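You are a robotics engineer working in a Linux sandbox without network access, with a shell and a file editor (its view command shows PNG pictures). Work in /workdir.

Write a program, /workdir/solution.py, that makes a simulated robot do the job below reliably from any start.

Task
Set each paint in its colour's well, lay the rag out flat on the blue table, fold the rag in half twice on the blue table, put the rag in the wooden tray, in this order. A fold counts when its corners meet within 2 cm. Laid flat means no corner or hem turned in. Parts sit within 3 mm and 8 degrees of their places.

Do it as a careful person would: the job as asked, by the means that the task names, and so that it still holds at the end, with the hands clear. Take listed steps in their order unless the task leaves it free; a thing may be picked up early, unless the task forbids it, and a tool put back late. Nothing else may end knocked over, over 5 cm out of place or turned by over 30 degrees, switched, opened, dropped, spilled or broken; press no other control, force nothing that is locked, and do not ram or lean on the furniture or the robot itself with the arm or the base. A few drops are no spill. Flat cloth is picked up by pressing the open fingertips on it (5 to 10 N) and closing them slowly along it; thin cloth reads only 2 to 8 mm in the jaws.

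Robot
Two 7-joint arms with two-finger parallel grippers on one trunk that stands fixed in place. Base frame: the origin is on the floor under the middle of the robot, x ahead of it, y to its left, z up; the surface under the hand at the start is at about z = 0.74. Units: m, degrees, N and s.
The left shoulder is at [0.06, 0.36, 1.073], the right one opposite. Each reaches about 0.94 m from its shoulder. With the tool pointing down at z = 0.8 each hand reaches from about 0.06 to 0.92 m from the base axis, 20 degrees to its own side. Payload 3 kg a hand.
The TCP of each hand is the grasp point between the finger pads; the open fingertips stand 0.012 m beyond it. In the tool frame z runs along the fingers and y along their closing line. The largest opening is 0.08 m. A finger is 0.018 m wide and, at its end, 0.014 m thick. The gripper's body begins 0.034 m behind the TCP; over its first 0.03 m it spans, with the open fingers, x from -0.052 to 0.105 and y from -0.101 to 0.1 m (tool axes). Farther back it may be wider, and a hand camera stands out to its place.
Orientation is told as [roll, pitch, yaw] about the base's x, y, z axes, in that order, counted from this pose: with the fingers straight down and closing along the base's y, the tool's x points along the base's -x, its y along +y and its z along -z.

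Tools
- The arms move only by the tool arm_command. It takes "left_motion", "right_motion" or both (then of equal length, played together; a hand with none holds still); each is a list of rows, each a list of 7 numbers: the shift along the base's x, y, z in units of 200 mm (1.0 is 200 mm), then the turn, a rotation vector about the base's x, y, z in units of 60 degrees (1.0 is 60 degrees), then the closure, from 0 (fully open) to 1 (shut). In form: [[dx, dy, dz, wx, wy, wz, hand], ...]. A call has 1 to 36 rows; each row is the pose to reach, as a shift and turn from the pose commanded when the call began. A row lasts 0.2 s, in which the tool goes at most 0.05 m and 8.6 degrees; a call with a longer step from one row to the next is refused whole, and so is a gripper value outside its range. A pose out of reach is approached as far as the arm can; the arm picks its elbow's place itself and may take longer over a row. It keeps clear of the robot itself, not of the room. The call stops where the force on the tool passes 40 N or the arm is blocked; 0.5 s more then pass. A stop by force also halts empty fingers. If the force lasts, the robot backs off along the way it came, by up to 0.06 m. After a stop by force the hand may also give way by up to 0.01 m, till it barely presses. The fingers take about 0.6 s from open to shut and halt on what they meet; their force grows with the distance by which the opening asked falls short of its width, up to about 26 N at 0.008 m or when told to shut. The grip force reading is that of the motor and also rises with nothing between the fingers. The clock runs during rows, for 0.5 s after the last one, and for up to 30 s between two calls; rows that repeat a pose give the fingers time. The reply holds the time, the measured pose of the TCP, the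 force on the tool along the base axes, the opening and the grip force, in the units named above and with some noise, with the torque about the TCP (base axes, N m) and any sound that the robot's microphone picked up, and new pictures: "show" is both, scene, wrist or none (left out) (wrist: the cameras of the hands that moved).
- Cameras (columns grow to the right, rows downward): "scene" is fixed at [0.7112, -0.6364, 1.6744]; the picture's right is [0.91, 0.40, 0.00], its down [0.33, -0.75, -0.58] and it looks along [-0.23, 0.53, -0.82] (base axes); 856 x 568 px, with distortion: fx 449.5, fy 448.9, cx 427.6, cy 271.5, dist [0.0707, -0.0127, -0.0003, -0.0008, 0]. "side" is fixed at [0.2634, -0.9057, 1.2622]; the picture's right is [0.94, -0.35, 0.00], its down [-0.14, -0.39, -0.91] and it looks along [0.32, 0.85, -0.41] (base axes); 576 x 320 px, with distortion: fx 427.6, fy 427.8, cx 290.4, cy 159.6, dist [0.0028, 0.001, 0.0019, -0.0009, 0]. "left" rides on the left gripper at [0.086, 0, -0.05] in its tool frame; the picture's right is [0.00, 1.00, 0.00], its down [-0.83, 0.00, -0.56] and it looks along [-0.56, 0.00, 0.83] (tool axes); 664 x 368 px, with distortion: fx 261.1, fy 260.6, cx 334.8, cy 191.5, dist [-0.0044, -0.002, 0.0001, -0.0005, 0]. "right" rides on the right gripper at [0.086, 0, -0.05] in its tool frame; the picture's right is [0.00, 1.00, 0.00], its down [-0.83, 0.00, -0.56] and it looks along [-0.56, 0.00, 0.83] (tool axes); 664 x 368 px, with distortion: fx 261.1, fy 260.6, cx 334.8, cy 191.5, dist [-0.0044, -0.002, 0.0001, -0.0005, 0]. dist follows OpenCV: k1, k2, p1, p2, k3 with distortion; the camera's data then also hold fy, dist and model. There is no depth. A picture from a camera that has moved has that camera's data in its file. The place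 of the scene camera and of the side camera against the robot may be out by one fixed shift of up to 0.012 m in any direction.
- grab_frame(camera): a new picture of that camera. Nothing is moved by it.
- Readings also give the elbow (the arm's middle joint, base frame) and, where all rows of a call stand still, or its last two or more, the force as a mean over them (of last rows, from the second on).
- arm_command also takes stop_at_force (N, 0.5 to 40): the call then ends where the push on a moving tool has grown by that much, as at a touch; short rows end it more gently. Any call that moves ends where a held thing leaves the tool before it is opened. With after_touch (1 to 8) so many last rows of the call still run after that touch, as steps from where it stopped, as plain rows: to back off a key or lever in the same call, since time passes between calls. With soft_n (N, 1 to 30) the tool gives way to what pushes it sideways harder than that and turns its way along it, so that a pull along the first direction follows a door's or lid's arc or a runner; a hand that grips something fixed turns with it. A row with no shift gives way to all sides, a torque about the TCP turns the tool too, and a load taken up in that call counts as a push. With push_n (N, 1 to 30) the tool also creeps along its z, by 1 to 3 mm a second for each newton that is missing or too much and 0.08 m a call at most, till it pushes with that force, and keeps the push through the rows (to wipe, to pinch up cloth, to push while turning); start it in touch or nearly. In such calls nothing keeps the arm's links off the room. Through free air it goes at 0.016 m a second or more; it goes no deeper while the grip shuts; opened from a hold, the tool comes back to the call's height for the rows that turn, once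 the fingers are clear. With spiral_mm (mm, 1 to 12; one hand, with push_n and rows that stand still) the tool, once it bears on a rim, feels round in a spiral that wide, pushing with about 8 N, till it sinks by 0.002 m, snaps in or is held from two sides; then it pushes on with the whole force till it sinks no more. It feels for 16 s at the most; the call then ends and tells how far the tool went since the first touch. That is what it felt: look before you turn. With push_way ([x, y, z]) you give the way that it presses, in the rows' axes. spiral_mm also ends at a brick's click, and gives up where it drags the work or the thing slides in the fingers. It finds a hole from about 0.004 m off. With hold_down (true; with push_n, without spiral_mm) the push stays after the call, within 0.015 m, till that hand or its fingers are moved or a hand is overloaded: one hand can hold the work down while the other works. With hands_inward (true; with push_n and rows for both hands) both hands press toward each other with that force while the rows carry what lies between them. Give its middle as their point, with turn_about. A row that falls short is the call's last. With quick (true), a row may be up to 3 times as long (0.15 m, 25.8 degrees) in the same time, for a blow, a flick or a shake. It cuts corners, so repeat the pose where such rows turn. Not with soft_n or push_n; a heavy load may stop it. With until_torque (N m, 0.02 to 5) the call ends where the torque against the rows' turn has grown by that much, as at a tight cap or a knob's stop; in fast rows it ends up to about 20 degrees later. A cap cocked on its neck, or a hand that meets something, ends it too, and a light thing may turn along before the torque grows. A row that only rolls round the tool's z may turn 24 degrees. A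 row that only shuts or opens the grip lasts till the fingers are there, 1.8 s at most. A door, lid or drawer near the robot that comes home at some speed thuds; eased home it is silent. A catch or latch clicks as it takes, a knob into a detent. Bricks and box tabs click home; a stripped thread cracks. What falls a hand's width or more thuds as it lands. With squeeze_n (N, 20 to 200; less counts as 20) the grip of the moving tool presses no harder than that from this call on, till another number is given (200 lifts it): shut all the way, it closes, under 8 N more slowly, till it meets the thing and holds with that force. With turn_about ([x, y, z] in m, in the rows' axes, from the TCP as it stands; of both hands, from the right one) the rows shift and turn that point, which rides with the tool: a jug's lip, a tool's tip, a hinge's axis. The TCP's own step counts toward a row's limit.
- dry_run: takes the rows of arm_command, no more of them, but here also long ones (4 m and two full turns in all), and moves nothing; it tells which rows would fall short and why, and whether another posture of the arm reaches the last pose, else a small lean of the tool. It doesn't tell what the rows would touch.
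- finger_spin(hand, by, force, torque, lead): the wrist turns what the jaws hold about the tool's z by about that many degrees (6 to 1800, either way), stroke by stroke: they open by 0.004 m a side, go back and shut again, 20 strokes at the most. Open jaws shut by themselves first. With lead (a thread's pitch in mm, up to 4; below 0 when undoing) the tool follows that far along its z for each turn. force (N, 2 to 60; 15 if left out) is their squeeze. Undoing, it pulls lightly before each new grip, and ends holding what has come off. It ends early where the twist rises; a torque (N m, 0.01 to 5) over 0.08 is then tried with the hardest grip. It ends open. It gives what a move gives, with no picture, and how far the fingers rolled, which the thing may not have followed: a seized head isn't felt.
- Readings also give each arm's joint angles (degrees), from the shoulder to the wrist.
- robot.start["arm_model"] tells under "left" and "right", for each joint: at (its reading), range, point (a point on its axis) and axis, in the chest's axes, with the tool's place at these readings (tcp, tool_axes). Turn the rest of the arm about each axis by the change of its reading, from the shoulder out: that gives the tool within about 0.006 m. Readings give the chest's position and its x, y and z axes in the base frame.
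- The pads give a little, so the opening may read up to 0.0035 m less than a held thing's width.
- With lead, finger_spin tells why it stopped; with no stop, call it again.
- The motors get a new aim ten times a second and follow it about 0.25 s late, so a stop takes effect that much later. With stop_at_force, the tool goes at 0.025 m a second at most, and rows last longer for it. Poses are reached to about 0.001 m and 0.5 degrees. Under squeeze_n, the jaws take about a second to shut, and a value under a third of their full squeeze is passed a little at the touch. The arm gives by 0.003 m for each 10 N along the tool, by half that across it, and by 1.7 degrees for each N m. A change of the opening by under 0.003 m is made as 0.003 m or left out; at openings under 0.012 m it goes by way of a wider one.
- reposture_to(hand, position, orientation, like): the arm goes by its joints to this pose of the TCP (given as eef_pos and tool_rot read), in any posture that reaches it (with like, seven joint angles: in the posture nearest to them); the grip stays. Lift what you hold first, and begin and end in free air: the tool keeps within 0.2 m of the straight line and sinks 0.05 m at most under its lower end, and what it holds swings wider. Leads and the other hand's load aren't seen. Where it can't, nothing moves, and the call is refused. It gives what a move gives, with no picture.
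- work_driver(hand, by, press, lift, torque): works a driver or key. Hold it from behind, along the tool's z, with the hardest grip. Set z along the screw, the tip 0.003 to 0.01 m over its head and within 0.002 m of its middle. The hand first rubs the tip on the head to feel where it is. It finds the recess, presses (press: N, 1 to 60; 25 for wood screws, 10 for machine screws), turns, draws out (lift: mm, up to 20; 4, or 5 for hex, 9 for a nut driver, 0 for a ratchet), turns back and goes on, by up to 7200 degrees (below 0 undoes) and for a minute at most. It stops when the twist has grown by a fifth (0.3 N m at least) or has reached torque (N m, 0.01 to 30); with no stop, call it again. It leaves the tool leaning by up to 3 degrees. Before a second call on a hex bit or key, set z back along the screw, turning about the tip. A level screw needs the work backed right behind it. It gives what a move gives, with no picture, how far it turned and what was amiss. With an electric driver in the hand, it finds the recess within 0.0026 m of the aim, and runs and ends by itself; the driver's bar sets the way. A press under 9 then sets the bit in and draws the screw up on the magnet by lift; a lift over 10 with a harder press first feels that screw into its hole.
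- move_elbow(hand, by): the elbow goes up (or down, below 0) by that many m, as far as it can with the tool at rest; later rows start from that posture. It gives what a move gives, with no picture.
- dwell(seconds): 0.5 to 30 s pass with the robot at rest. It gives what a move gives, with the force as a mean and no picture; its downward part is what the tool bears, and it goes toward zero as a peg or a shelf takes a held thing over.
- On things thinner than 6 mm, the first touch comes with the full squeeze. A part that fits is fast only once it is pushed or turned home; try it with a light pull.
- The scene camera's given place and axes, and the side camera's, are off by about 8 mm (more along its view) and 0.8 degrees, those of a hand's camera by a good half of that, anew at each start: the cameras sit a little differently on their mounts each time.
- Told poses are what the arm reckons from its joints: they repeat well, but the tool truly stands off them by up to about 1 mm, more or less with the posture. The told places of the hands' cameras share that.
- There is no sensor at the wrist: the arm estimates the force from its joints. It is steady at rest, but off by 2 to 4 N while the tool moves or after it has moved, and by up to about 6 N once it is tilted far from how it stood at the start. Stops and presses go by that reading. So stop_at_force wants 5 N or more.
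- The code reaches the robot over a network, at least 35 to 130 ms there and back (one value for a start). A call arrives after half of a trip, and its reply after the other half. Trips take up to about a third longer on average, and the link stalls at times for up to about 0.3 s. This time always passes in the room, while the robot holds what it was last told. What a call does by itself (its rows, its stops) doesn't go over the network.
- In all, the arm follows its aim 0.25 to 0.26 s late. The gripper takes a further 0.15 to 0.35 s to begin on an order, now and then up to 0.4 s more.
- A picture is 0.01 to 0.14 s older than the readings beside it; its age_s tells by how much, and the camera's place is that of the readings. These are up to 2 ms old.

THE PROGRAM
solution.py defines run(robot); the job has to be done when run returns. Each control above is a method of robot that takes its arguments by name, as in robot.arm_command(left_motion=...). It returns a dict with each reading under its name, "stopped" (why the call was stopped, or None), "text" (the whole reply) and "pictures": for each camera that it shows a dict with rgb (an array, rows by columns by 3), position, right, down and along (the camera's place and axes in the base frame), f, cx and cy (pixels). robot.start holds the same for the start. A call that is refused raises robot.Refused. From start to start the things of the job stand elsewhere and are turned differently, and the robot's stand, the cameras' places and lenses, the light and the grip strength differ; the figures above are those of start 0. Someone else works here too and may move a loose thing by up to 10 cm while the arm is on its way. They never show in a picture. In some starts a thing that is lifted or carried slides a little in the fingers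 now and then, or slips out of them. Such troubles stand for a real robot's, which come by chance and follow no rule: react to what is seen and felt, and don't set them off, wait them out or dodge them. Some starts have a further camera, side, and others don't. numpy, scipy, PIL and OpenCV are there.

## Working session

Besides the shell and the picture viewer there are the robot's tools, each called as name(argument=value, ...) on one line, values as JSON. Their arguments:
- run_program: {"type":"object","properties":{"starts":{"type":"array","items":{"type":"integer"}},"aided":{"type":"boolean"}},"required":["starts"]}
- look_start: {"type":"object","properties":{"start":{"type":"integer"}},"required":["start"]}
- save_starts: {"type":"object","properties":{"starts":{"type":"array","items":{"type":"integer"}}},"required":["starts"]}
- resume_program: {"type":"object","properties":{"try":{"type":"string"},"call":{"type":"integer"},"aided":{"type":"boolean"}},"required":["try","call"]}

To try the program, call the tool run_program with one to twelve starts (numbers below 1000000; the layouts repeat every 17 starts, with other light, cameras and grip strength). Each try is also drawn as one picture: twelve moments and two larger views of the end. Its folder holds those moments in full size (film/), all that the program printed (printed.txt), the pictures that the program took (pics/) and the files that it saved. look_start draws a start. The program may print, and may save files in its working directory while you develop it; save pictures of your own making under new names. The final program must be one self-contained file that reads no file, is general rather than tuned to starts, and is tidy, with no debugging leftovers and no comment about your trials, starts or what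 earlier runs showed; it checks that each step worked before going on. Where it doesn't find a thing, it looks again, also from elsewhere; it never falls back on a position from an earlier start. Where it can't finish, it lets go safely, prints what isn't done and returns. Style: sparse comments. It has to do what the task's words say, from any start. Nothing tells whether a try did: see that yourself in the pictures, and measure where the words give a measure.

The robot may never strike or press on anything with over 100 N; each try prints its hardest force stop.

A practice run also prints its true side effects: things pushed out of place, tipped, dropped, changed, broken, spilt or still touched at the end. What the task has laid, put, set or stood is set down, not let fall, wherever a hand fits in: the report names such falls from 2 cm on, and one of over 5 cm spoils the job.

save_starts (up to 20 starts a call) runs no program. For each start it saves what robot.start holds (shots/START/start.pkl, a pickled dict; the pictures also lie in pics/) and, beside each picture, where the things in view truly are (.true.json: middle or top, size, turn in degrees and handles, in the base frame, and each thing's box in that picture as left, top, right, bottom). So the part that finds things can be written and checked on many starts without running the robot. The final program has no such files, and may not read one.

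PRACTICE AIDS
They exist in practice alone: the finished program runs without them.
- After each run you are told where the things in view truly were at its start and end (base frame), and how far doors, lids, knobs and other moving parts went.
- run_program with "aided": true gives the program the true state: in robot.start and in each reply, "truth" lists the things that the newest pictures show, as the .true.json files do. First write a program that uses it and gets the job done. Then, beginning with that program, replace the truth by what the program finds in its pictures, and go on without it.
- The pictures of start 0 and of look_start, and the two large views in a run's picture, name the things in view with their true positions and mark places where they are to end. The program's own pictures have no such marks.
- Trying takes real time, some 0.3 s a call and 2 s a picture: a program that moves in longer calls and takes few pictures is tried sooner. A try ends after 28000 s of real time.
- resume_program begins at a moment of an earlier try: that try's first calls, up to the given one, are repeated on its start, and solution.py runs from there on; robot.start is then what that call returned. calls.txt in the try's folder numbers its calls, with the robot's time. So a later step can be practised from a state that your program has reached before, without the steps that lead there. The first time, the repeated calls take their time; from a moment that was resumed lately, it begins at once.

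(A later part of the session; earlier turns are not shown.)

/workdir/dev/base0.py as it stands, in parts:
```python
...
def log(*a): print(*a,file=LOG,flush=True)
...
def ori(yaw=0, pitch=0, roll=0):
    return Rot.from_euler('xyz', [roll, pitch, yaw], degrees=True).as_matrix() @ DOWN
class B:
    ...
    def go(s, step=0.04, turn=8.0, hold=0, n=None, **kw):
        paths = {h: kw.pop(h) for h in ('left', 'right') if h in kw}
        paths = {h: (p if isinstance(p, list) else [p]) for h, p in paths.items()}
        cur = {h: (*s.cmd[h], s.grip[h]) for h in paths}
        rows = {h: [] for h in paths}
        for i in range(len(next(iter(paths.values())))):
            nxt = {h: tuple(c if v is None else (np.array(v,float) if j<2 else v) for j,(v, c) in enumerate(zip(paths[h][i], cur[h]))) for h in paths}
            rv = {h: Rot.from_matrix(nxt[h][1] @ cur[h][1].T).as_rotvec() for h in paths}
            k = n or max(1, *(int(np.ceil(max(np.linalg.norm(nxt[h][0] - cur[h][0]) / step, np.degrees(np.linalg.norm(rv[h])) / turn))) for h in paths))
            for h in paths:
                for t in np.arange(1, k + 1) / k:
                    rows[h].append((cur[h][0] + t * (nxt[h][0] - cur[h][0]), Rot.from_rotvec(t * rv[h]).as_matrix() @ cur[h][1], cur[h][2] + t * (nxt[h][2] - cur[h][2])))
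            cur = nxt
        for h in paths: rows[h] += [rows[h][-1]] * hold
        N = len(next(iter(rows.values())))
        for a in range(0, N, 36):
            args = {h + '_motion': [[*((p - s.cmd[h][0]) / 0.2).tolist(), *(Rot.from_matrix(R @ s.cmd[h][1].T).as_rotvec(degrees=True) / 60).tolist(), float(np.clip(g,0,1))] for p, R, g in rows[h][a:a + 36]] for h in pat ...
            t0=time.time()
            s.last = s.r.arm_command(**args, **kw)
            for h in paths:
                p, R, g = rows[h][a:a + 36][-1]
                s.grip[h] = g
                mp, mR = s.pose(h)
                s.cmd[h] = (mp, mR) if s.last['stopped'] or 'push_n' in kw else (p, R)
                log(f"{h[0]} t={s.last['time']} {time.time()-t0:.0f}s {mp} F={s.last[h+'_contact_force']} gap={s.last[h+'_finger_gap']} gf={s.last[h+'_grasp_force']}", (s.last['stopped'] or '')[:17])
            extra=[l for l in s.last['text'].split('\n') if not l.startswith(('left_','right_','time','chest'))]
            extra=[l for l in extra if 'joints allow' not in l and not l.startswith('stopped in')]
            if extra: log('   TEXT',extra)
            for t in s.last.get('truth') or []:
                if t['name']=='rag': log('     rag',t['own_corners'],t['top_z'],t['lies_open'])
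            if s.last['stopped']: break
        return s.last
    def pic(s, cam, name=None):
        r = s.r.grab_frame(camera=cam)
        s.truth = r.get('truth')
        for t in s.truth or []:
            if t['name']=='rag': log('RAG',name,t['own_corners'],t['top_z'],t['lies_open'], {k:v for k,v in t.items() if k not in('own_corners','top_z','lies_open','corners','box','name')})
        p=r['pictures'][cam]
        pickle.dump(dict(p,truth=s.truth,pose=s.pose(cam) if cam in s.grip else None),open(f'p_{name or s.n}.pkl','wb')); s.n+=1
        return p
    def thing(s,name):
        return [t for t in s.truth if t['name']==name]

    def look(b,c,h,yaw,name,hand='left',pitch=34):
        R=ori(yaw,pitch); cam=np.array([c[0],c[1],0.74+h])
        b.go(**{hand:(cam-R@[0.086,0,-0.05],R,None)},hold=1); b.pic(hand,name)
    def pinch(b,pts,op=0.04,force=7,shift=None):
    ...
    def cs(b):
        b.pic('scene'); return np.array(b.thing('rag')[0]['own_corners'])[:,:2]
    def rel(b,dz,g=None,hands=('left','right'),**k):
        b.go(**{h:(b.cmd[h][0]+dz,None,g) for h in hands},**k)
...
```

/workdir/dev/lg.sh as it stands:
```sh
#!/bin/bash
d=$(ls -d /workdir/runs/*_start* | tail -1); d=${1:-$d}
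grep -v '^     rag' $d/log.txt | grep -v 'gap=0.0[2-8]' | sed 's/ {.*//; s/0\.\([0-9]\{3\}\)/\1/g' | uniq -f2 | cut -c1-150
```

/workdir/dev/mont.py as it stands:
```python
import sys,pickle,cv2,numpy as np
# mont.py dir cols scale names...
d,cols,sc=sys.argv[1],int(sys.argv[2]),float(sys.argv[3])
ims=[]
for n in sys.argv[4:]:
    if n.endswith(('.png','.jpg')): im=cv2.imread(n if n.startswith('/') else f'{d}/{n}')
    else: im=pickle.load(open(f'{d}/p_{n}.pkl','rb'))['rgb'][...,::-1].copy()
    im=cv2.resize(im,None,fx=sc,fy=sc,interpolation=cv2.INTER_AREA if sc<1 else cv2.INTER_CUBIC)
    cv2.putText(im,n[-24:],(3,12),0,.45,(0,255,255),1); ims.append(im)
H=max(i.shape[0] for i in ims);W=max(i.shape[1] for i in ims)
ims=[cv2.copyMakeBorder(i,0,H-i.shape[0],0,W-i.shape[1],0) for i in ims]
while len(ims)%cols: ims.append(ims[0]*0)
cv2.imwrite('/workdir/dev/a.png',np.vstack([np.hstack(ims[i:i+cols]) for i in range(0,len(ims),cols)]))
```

View /workdir/dev/a.png

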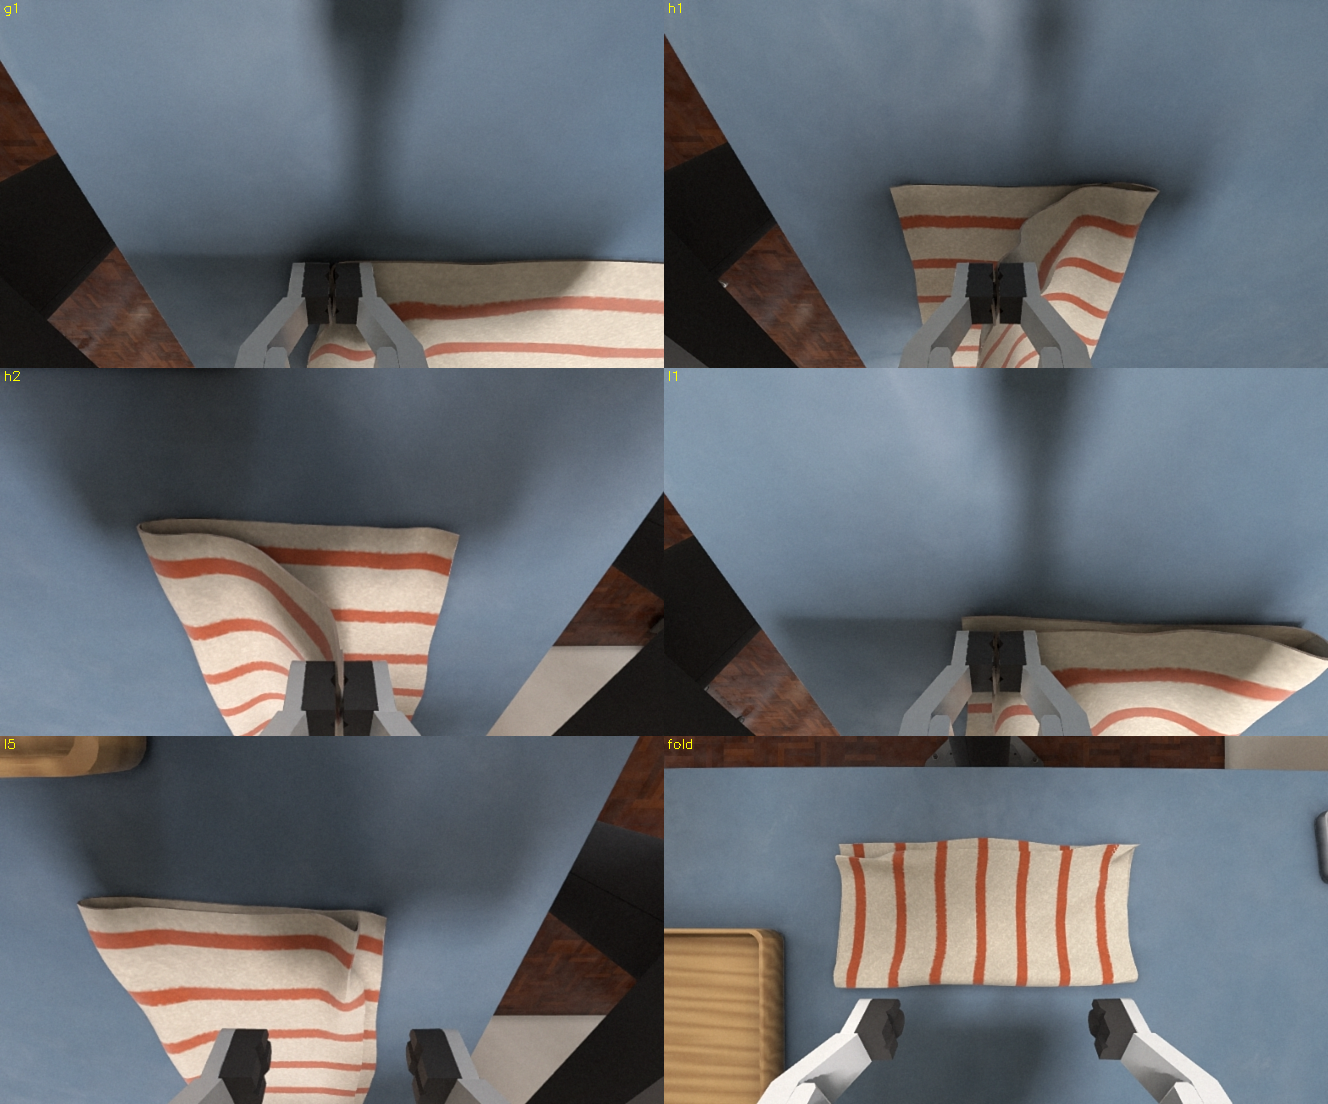

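```bash
cd /workdir; cat >> dev/base0.py <<'E'
    def outl(b):
        b.pic('scene'); t=b.thing('rag')[0]; return np.array(t['own_corners'])[:,:2],np.array(t['corners'])[:,:2]
    def pin2(b,h,p,R,op,force=7,rate=0.004):
        g=1-op/0.08
        b.go(**{h:[([*p,0.82],R,g),([*p,0.766],R,g)]},hold=1)
        b.go(**{h:([*p,0.745],R,g)},stop_at_force=6)
        if rate:
            n=max(1,int((op-0.0128)/rate))
            b.go(**{h:(b.cmd[h][0]+[1e-5,0,0],None,0.84)},n=n,push_n=force)
        b.go(**{h:(None,None,1)},n=1,hold=3,push_n=force,squeeze_n=26)
        b.go(**{h:(b.cmd[h][0]+[0,0,0.003],None,1)},n=1,hold=1)
def ang(v): return np.degrees(np.arctan2(v[1],v[0]))
def uv(a): return np.array([np.cos(np.radians(a)),np.sin(np.radians(a))])
def un(v): return v/np.linalg.norm(v)
E
cat > dev/e11.py <<'E'
def run(robot):
    b=B(robot); c=b.cs()
    L=c[0]+[0.018,-0.013]; Rr=c[1]+[0.018,0.013]
    b.go(left=([*L,0.88],ori(-90),0.5),right=([*Rr,0.88],ori(90),0.5))
    b.pinch({'left':(L,ori(-90)),'right':(Rr,ori(90))},op=0.044)
    w=np.linalg.norm(L-Rr)
    def path(c,a,P,w,yl=-90,yr=90,t=0,**k):
        u,v=uv(a),uv(a+90)
        b.go(left=[([*(c+u*x+v*w/2),z],ori(a+yl,t),None) for x,z in P],right=[([*(c+u*x-v*w/2),z],ori(a+yr,t),None) for x,z in P],**k)
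    c0=np.array([0.507,0.09]); a=-55
    path(np.array([0.45,0.04]),0,[(0,0.85),(0.05,1.0),(0.05,1.07)],w)
    for aa in np.linspace(0,a,4)[1:]: path(c0,aa,[(-0.015,1.07)],w)
    path(c0,a,[(-0.015,1.06)],w,hold=5)
    path(c0,a,[(0.005,1.04),(0.085,0.96),(0.185,0.87)],w,step=0.02,hold=2)
    path(c0,a,[(0.115,0.85),(0.065,0.82)],w,step=0.02,hold=2)
    c=b.cs(); u,v=uv(a),uv(a+90)
    L=c[3]+0.012*u-0.013*v; Rr=c[2]+0.010*u+0.013*v
    b.go(left=[([*(L+.02*u),0.785],None,None),([*L,0.76],None,None)],right=[([*(Rr+.02*u),0.785],None,None),([*Rr,0.76],None,None)],step=0.015,hold=2)
    b.go(left=(None,None,0.4),right=(None,None,0.4),n=1,hold=1)
    b.rel([0,0,.06],step=0.02); b.rel([0,0,.08]); b.pic('left','f1');b.pic('right','f2')
    c,o=b.outl()
    S=(c[1]+c[2])/2; F=o[np.argmin(np.linalg.norm(o-(S+.15*u),axis=1))]; log('S,F',S,F)
    Rr=F+0.018*v-0.013*u; L=S+0.014*(u+v)
    RL,RR=ori(a+45,-12),ori(a+180,-12)
    b.go(right=([*Rr,0.86],RR,0.45),left=([*(L-0.08*u),0.90],RL,0.05))
    b.pin2('right',Rr,RR,0.044,rate=0); b.pic('right','p1')
    b.pin2('left',L,RL,0.076); b.pic('left','p2')
    w=np.linalg.norm(L-Rr); m=(L+Rr)/2
    path(m,a+90,[(0.03,0.85),(0.10,0.98),(0.10,1.08)],w,-45,90,-12,hold=2)
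    b.pic('side','s1');b.pic('scene','s2')
    c0=np.array([0.47,0.05])
    for aa in np.linspace(a+90,0,3)[1:]: path(c0,aa,[(-0.015,1.08)],w,-45,90,-12)
    path(c0,0,[(-0.015,1.075)],w,-45,90,-12,hold=6);b.pic('side','s3');b.pic('scene','s4')
    path(c0,0,[(0.005,1.05),(0.085,0.97),(0.19,0.875)],w,-45,90,-12,step=0.02,hold=2);b.pic('scene','s5')
    path(c0,0,[(0.12,0.855),(0.07,0.82)],w,-45,90,-12,step=0.02,hold=2)
    b.pic('left','h1');b.pic('right','h2'); c,o=b.outl()
    S=(c[0]+c[3])/2; u,v=uv(0),uv(90); F=o[np.argmin(np.linalg.norm(o-(S-.15*v),axis=1))]; log('S,F',S,F)
    L=S+0.018*(u-v); Rr=F+0.012*u+0.013*v
    b.go(left=[([*(L+.02*u),0.785],None,None),([*L,0.764],None,None)],right=[([*(Rr+.02*u),0.785],None,None),([*Rr,0.764],None,None)],step=0.015,hold=2)
    b.pic('left','l1');b.pic('right','l2')
    b.go(left=(None,None,0.3),right=(None,None,0.4),n=1,hold=1)
    b.rel([0,0,.06],step=0.02);b.pic('left','l4');b.pic('right','l5')
    b.go(right=([0.45,-0.3,1.0],ori(0),0),left=([0.45,0.25,1.0],ori(0),0))
    b.look([0.54,0.05],0.22,0,'fold')
E
cat dev/base0.py dev/e11.py > solution.py
```

```text
(no output)
```

resume_program(try="008_start10", call=83, aided=true)

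```text
start 10: the program ran to its end; ended at 228 s after 59 calls; force stops 1, the hardest at 40 N; side effects: cloth tray was pushed out of place; picture: runs/014_start10/film.png
truly, at the start (base frame, m): enamel palette middle [0.577, 0.557, 0.745], turned 84.0 degrees; paint pan middle [0.419, 0.531, 0.751], turned -83.0 degrees; paint pan middle [0.43, 0.439, 0.751], turned -78.0 degrees; paint pan middle [0.408, 0.623, 0.751], turned -88.0 degrees; paint pan middle [0.414, 0.577, 0.751], turned -78.0 degrees; paint pan middle [0.425, 0.485, 0.751], turned -88.0 degrees; rag middle [0.567, 0.244, 0.75], its own corners [[0.426, 0.344, 0.741], [0.429, 0.17, 0.744], [0.714, 0.123, 0.741], [0.704, 0.335, 0.741]], 59% lying open; blue table top [0.695, 0.24, 0.74], turned 90.0 degrees; cloth tray top [0.636, -0.047, 0.745], turned -86.0 degrees; wooden tray middle [0.636, -0.047, 0.755], turned -86.0 degrees; grey paint tray middle [0.419, 0.531, 0.745], turned -83.0 degrees
truly, at the end (base frame, m): enamel palette middle [0.577, 0.557, 0.745], turned 84.0 degrees; paint pan middle [0.419, 0.531, 0.751], turned -83.0 degrees; paint pan middle [0.43, 0.439, 0.751], turned -78.0 degrees; paint pan middle [0.408, 0.623, 0.751], turned -88.0 degrees; paint pan middle [0.414, 0.577, 0.751], turned -78.0 degrees; paint pan middle [0.425, 0.485, 0.751], turned -88.0 degrees; rag middle [0.626, 0.079, 0.748], its own corners [[0.621, 0.185, 0.753], [0.615, 0.054, 0.75], [0.612, 0.032, 0.755], [0.629, 0.176, 0.744]], 23% lying open; blue table top [0.695, 0.24, 0.74], turned 90.0 degrees; cloth tray top [0.644, -0.302, 0.745], turned -90.0 degrees; wooden tray middle [0.644, -0.302, 0.755], turned -90.0 degrees
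```

```bash
cd /workdir; dev/lg.sh; grep TEXT runs/014_start10/log.txt | cut -c1-250; python3 dev/mont.py runs/014_start10 3 0.75 f1 f2 p1 p2 s1 s2 s3 s4 s5 h1 h2 fold
```

```text
RAG None [[417, 194, 749], [414, -118, 742], [714, -132, 741], [0.71, 184, 741]] 756 0.99
l t=157.9 6s [4357 1806 754 ] F=[0.4, -0.6, 7.4] gap=0026 gf=19.6 
r t=157.9 6s [ 4316 -104   7538] F=[1.0, -0.2, 7.7] gap=0026 gf=20.2 
l t=159.2 4s [4351 1807 7554] F=[0.8, -1.0, 0.9] gap=0026 gf=19.8 
r t=159.2 4s [ 4314 -1049  754 ] F=[0.3, 1.9, 0.5] gap=0026 gf=19.3 
l t=162.5 9s [4987 1828 1.068 ] F=[0.5, -0.3, 0.7] gap=0026 gf=20.3 
r t=162.5 9s [ 5001 -1035  1.0651] F=[1.4, 1.1, -1.3] gap=0026 gf=20.2 
l t=164.8 6s [5371 2304 1.0676] F=[0.3, -0.5, -0.1] gap=0026 gf=20.1 
r t=164.8 6s [ 4468 -0417  1.0661] F=[0.7, -0.7, -0.3] gap=0026 gf=20.1 
l t=165.9 3s [5796 2136 1.0683] F=[-0.3, 0.5, -0.3] gap=0026 gf=19.5 
r t=165.9 3s [ 4095 -0162  1.0656] F=[1.5, 0.4, -1.2] gap=0026 gf=20.4 
l t=167.1 4s [6152 1842 1.0678] F=[0.2, -0.3, 1.8] gap=0026 gf=20.2 
r t=167.1 4s [3808 0196 1.0658] F=[1.8, -0.6, -0.1] gap=0026 gf=20.3 
l t=168.9 5s [6147 1844 1.0579] F=[-0.4, -0.4, 1.9] gap=0026 gf=20.2 
r t=168.9 5s [3803 0201 1.056 ] F=[1.2, 0.4, -0.1] gap=0026 gf=19.9 
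l t=172.9 13s [7289 0209 8675] F=[-0.6, -0.4, -0.6] gap=0026 gf=20.0 
r t=172.9 13s [ 4957 -1437  8653] F=[0.3, 0.1, -1.3] gap=0026 gf=20.4 
l t=175.2 9s [6604 1184 8178] F=[-0.1, -0.7, -0.5] gap=0026 gf=19.8 
r t=175.2 9s [ 4269 -0451  8159] F=[0.6, -0.5, -1.1] gap=0026 gf=20.4 
RAG None [[665, 122, 827], [418, -051, 804], [366, 002, 0.75], [616, 186, 748]] 827 0.55
l t=177.9 9s [6113 169  7578] F=[0.2, 0.0, 0.1] gap=0026 gf=19.7 
r t=177.9 9s [3.820e-01 7.000e-04 7.559e-01] F=[0.5, -0.4, 0.3] gap=0026 gf=20.1 
RAG f1 [[604, 195, 751], [378, -018, 743], [364, -011, 746], [615, 187, 743]] 757 0.52
S,F [ 371  -0145] [ 456 -0.13 ]
r t=191.5 9s [ 4631 -1088  7555] F=[0.8, -0.7, 8.4] gap=0038 gf=20.0 
r t=192.5 3s [ 463  -1089  7559] F=[0.8, -0.6, 1.4] gap=0038 gf=19.8 
RAG p1 [[602, 188, 751], [373, -024, 743], [0.36, -017, 747], [613, 179, 744]] 761 0.5
   TEXT ['left hand out of reach, approached as far as the arm can: row 2 (row 2: the arm would meet the other arm; short by 012 m and 0.0 degrees)']
l t=199.4 13s [3746 0101 8084] F=[0.6, 0.3, 0.2] gap=0128 gf=0.0 
l t=201.0 5s [3755 0099 8019] F=[0.1, -0.1, 0.2] gap=0.0 gf=15.8 
l t=202.0 3s [3755 0098 8047] F=[0.3, -0.8, 0.1] gap=0.0 gf=15.9 
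RAG p2 [[602, 188, 751], [373, -024, 743], [0.36, -016, 747], [613, 179, 744]] 761 0.5
l t=202.8 4s [3863 0082 8159] F=[-0.6, -0.9, -1.2] gap=0.0 gf=15.3 
r t=202.8 4s [ 4697 -104   7863] F=[2.8, -1.1, -1.4] gap=0038 gf=19.9 
   TEXT ['left hand out of reach, approached as far as the arm can: row 1 (row 1: the arm would meet the other arm; short by 005 m and 0.0 degrees)']
RAG s1 [[602, 188, 751], [376, -028, 744], [362, -0.02, 745], [613, 179, 744]] 791 0.5
l t=204.0 4s [3741 0278 8158] F=[0.8, 0.7, 0.7] gap=0.0 gf=15.4 
r t=204.0 4s [ 4618 -0987  7862] F=[1.5, 0.8, -1.0] gap=0038 gf=20.1 
   TEXT ['right hand out of reach, approached as far as the arm can: row 1 (row 1: the arm would meet the other arm; short by 018 m and 4.0 degrees)']
l t=205.2 5s [391  0346 8163] F=[1.1, -0.4, 0.2] gap=0.0 gf=15.8 
r t=205.2 5s [ 4436 -0978  7864] F=[1.4, -0.2, 1.3] gap=0038 gf=19.6 
l t=207.2 7s [3914 0348 8114] F=[1.1, 0.3, -0.1] gap=0.0 gf=15.8 
r t=207.2 7s [ 4438 -0978  7812] F=[1.8, 1.1, 0.1] gap=0038 gf=20.0 
RAG s3 [[606, 0.18, 751], [363, -015, 744], [0.35, -006, 746], [616, 0.17, 744]] 787 0.49
l t=208.7 6s [414  0351 7828] F=[2.5, 0.1, 0.5] gap=0.0 gf=15.3 stopped in row 4 
r t=208.7 6s [ 4671 -0963  7554] F=[1.7, 0.9, 1.5] gap=0038 gf=20.1 stopped in row 4 
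   TEXT ['stops so far: 1, the hardest at 40 N']
RAG s5 [[607, 181, 0.75], [373, -023, 744], [359, -015, 747], [617, 172, 743]] 763 0.48
l t=213.9 22s [5393 1075 8211] F=[1.7, -1.2, 0.3] gap=0.0 gf=15.9 
r t=213.9 22s [ 5393 -0084  8199] F=[1.1, -0.1, -0.1] gap=0038 gf=20.2 
   TEXT ['stops so far: 1, the hardest at 40 N']
RAG h1 [[607, 181, 0.75], [521, -018, 745], [541, -033, 743], [617, 171, 743]] 825 0.29
S,F [612 176] [0.69  046]
l t=218.3 18s [6295 1571 7648] F=[1.6, -0.5, 1.4] gap=0.0 gf=15.6 
r t=218.3 18s [7011 0589 7643] F=[1.8, 1.4, 0.4] gap=0038 gf=20.0 
   TEXT ['stops so far: 1, the hardest at 40 N']
RAG l1 [[623, 185, 754], [0.62, 061, 755], [618, 034, 757], [0.63, 176, 743]] 777 0.22
RAG l2 [[623, 185, 754], [0.62, 061, 755], [618, 034, 756], [0.63, 176, 743]] 777 0.22
   TEXT ['stops so far: 1, the hardest at 40 N']
RAG l4 [[621, 185, 753], [615, 054, 0.75], [612, 032, 755], [629, 176, 744]] 785 0.23
   TEXT ['stops so far: 1, the hardest at 40 N']
RAG fold [[621, 185, 753], [615, 054, 0.75], [612, 032, 755], [629, 176, 744]] 785 0.23
   TEXT ['left hand out of reach, approached as far as the arm can: row 2 (row 2: the arm would meet the other arm; short by 0.012 m and 0.0 degrees)']
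   TEXT ['left hand out of reach, approached as far as the arm can: row 1 (row 1: the arm would meet the other arm; short by 0.005 m and 0.0 degrees)']
   TEXT ['right hand out of reach, approached as far as the arm can: row 1 (row 1: the arm would meet the other arm; short by 0.018 m and 4.0 degrees)']
   TEXT ['stops so far: 1, the hardest at 40 N']
   TEXT ['stops so far: 1, the hardest at 40 N']
   TEXT ['stops so far: 1, the hardest at 40 N']
   TEXT ['stops so far: 1, the hardest at 40 N']
   TEXT ['stops so far: 1, the hardest at 40 N']
   TEXT ['stops so far: 1, the hardest at 40 N']
   TEXT ['stops so far: 1, the hardest at 40 N']
```

View /workdir/dev/a.png

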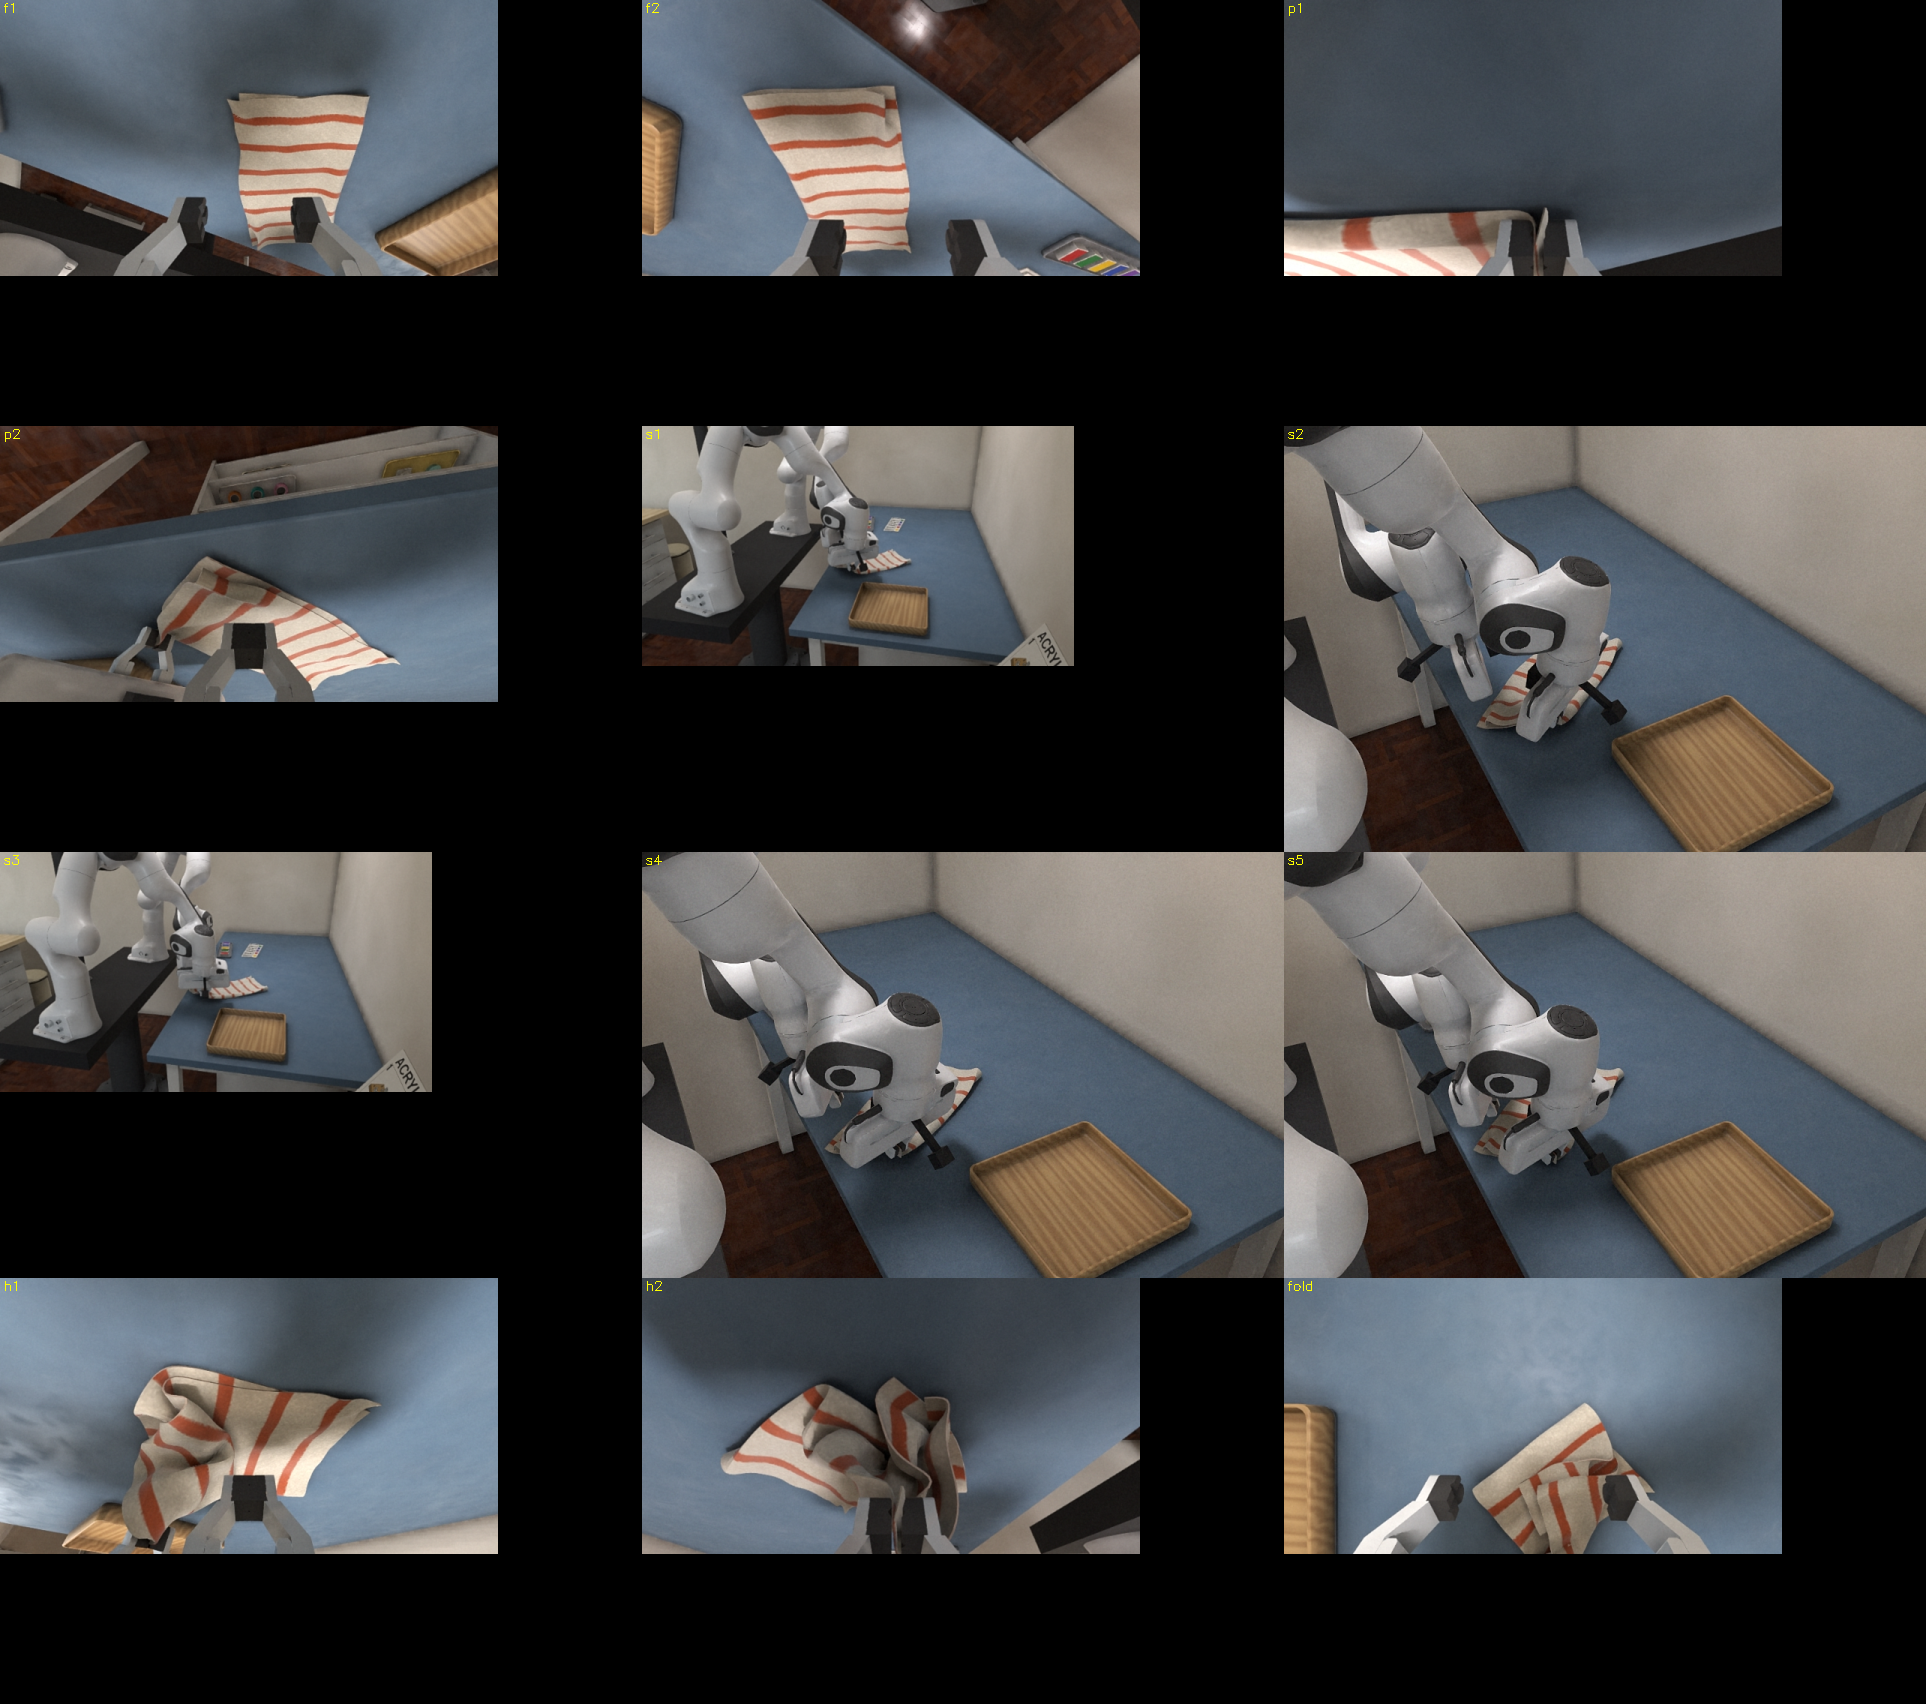

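```bash
cd /workdir; python3 - <<'E'
s=open('dev/base0.py').read()
s=s.replace("s.cmd[h] = (mp, mR) if s.last['stopped'] or 'push_n' in kw else (p, R)","s.cmd[h] = (mp, mR) if s.last['stopped'] or 'push_n' in kw or 'out of reach' in s.last['text'] else (p, R)")
s=s.replace("and not l.startswith('stopped in')]","and not l.startswith(('stopped in','stops so far'))]")
s=s.replace("            rv = {h: Rot","            nxt = {h: (v[0], lean(h,v[0],v[1]), v[2]) for h,v in nxt.items()}\n            rv = {h: Rot")
s+='''
def wrist_dist(h,p,R):
    z=R[:,2]; d=p-0.207*z-np.array([0.06,0.36 if h=='left' else -0.36,1.073]); q=d-(d@z)*z
    return np.linalg.norm(d-0.088*un(q))
def lean(h,p,R):
    r=un(p[:2]-[0.06,0.36 if h=='left' else -0.36]); ax=np.array([r[1],-r[0],0])
    for a in range(0,50):
        Q=Rot.from_rotvec(ax*np.radians(a)).as_matrix()@R
        if wrist_dist(h,p,Q)<(0.705 if a==0 else 0.70): break
    return Q
'''
open('dev/base0.py','w').write(s)
s=open('dev/e11.py').read()
s=s.replace("c0=np.array([0.507,0.09]); a=-55","c0=np.array([0.60,0.085]); a=-90")
s=s.replace("np.linspace(0,a,4)[1:]","np.linspace(0,a,5)[1:]")
s=s.replace("""    b.go(right=([*Rr,0.86],RR,0.45),left=([*(L-0.08*u),0.90],RL,0.05))
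    b.pin2('right',Rr,RR,0.044,rate=0); b.pic('right','p1')
    b.pin2('left',L,RL,0.076); b.pic('left','p2')
""","""    b.go(left=([0.6,0.25,0.95],None,0.05),right=([0.45,-0.2,0.95],None,0.45))
    b.go(right=[([*(Rr+0.08*u),0.86],RR,0.45),([*Rr,0.80],RR,0.45),([*Rr,0.768],RR,0.45)],left=[([*(L-0.08*u),0.86],RL,0.05),([*L,0.80],RL,0.05),([*L,0.768],RL,0.05)],hold=1)
    b.pin3('right',0.044,rate=0); b.pic('right','p1')
    b.pin3('left',0.076); b.pic('left','p2')
""")
open('dev/e12.py','w').write(s)
s=open('dev/base0.py').read()
s=s.replace("def ang(v)","""    def pin3(b,h,op,force=7,rate=0.004):
        b.go(**{h:([*b.cmd[h][0][:2],0.745],None,None)},stop_at_force=6)
        if rate:
            n=max(1,int((op-0.0128)/rate))
            b.go(**{h:(b.cmd[h][0]+[1e-5,0,0],None,0.84)},n=n,push_n=force)
        b.go(**{h:(None,None,1)},n=1,hold=3,push_n=force,squeeze_n=26)
        b.go(**{h:(b.cmd[h][0]+[0,0,0.003],None,1)},n=1,hold=1)
def ang(v)""")
open('dev/base0.py','w').write(s)
E
cat dev/base0.py dev/e12.py > solution.py; python3 -c "
import os;os.chdir('/tmp');exec(open('/workdir/solution.py').read());print(lean('left',np.array([.8,0,.87]),ori(0))[:,2])"
```

```text
[ 0.17158214 -0.08347239 -0.98162718]
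```

resume_program(try="008_start10", call=83, aided=true)

```text
start 10: the program ran to its end; ended at 243 s after 59 calls; force stops 0; side effects: cloth tray was pushed out of place; picture: runs/015_start10/film.png
truly, at the start (base frame, m): enamel palette middle [0.577, 0.557, 0.745], turned 84.0 degrees; paint pan middle [0.419, 0.531, 0.751], turned -83.0 degrees; paint pan middle [0.43, 0.439, 0.751], turned -78.0 degrees; paint pan middle [0.408, 0.623, 0.751], turned -88.0 degrees; paint pan middle [0.414, 0.577, 0.751], turned -78.0 degrees; paint pan middle [0.425, 0.485, 0.751], turned -88.0 degrees; rag middle [0.567, 0.244, 0.75], its own corners [[0.426, 0.344, 0.741], [0.429, 0.17, 0.744], [0.714, 0.123, 0.741], [0.704, 0.335, 0.741]], 59% lying open; blue table top [0.695, 0.24, 0.74], turned 90.0 degrees; cloth tray top [0.636, -0.047, 0.745], turned -86.0 degrees; wooden tray middle [0.636, -0.047, 0.755], turned -86.0 degrees; grey paint tray middle [0.419, 0.531, 0.745], turned -83.0 degrees
truly, at the end (base frame, m): enamel palette middle [0.577, 0.557, 0.745], turned 84.0 degrees; paint pan middle [0.419, 0.531, 0.751], turned -83.0 degrees; paint pan middle [0.43, 0.439, 0.751], turned -78.0 degrees; paint pan middle [0.408, 0.623, 0.751], turned -88.0 degrees; paint pan middle [0.414, 0.577, 0.751], turned -78.0 degrees; paint pan middle [0.425, 0.485, 0.751], turned -88.0 degrees; rag middle [0.589, 0.066, 0.755], its own corners [[0.612, 0.102, 0.741], [0.6, 0.089, 0.749], [0.599, 0.097, 0.765], [0.571, 0.128, 0.744]], 26% lying open; blue table top [0.695, 0.24, 0.74], turned 90.0 degrees; cloth tray top [0.644, -0.302, 0.745], turned -90.0 degrees; wooden tray middle [0.644, -0.302, 0.755], turned -90.0 degrees
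```

```bash
cd /workdir; dev/lg.sh | grep -v '^r t'; python3 dev/mont.py runs/015_start10 3 0.75 f1 f2 p1 p2 s1 s2 s3 s4 s5 h1 h2 fold
```

```text
RAG None [[417, 194, 749], [414, -118, 742], [714, -132, 741], [0.71, 184, 741]] 756 0.99
l t=157.7 5s [4349 1805 7539] F=[1.2, -1.2, 7.0] gap=0026 gf=20.1 
l t=159.1 3s [4342 1812 7555] F=[1.1, -1.1, -0.4] gap=0026 gf=19.9 
l t=162.3 8s [499  1838 1.0673] F=[-0.7, -0.6, 1.0] gap=0026 gf=19.6 
l t=164.5 6s [6399 2223 1.0685] F=[0.8, -0.8, 0.3] gap=0026 gf=19.6 
l t=166.5 5s [6891 1964 1.0678] F=[-0.8, 0.2, -0.6] gap=0026 gf=20.0 
l t=167.7 3s [7247 1535 1.0679] F=[-0.5, -0.8, 2.0] gap=0026 gf=19.9 
l t=168.8 3s [7418 0.1    1.0674] F=[0.0, -0.7, 1.2] gap=0026 gf=20.0 
l t=171.4 5s [7421 1008 1.0573] F=[-1.7, -0.3, 1.6] gap=0026 gf=20.1 
l t=175.3 11s [ 7423 -0997  868 ] F=[1.2, -0.5, 0.5] gap=0026 gf=19.9 
l t=177.7 6s [7428 0204 8175] F=[0.1, 0.7, 0.8] gap=0026 gf=19.8 
RAG None [[752, 0.02, 823], [447, 019, 804], [434, 092, 0.75], [743, 097, 748]] 823 0.53
l t=180.2 7s [7296 0852 7575] F=[-0.1, -1.5, 1.3] gap=0026 gf=19.9 
RAG f1 [[742, 108, 752], [432, 078, 744], [427, 097, 747], [745, 097, 742]] 0.76 0.51
S,F [4295 0875] [ 425 -0.06 ]
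RAG p1 [[733, 101, 752], [421, 077, 744], [418, 094, 744], [737, 0.09, 743]] 762 0.5
l t=204.3 25s [443  073  7535] F=[0.1, 0.2, 7.0] gap=0125 gf=1.7 
l t=210.5 19s [443  0718 7536] F=[0.1, -5.4, 5.6] gap=0051 gf=5.2 
l t=211.4 4s [4433 0718 754 ] F=[0.4, -4.1, 1.6] gap=0051 gf=4.8 
RAG p2 [[714, 115, 752], [436, 077, 748], [435, 0.08, 0.76], [719, 104, 742]] 768 0.46
l t=214.5 10s [543  0736 1.078 ] F=[0.2, -4.2, 1.5] gap=0051 gf=4.6 
RAG s1 [[646, 083, 823], [535, 079, 1.073], [536, 082, 1.082], [627, 092, 824]] 1.089 0.08
RAG s2 [[638, 086, 821], [535, 079, 1.073], [536, 082, 1.082], [619, 094, 822]] 1.089 0.09
l t=215.9 4s [4558 1105 1.0778] F=[2.3, -4.3, 0.2] gap=0051 gf=4.5 
l t=216.6 2s [4553 1104 1.0783] F=[1.0, -3.6, -1.0] gap=0051 gf=4.7 
l t=218.6 5s [4551 1105 1.0723] F=[0.6, -3.4, 0.4] gap=0051 gf=5.3 
RAG s3 [[556, 114, 816], [447, 116, 1.067], [448, 119, 1.077], [537, 128, 817]] 1.083 0.09
RAG s4 [[559, 0.12, 817], [447, 116, 1.067], [448, 119, 1.077], [539, 129, 818]] 1.083 0.09
l t=223.0 16s [6596 1106 8722] F=[-0.9, -4.7, 1.7] gap=0051 gf=4.5 
RAG s5 [[622, 107, 757], [652, 116, 867], [653, 119, 877], [575, 131, 744]] 883 0.25
l t=225.6 9s [5398 1105 8181] F=[0.5, -4.6, 2.3] gap=0051 gf=4.8 
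RAG h1 [[624, 105, 741], [533, 116, 812], [533, 0.12, 822], [575, 132, 744]] 829 0.22
RAG None [[624, 105, 741], [533, 116, 812], [533, 119, 822], [575, 132, 744]] 829 0.22
S,F [5995 1185] [ 538 -021]
l t=228.7 15s [6103 0983 7616] F=[-17.8, -2.4, 6.2] gap=0042 gf=20.8 
RAG l1 [[621, 105, 741], [604, 105, 756], [603, 107, 764], [575, 132, 744]] 781 0.25
   TEXT ["right hand out of reach, approached as far as the arm can: row 1 (row 1: the arm can't take that pose from this posture; short by 0.0 m and 
RAG l4 [[612, 102, 741], [0.6, 089, 749], [599, 097, 765], [571, 128, 744]] 786 0.26
```

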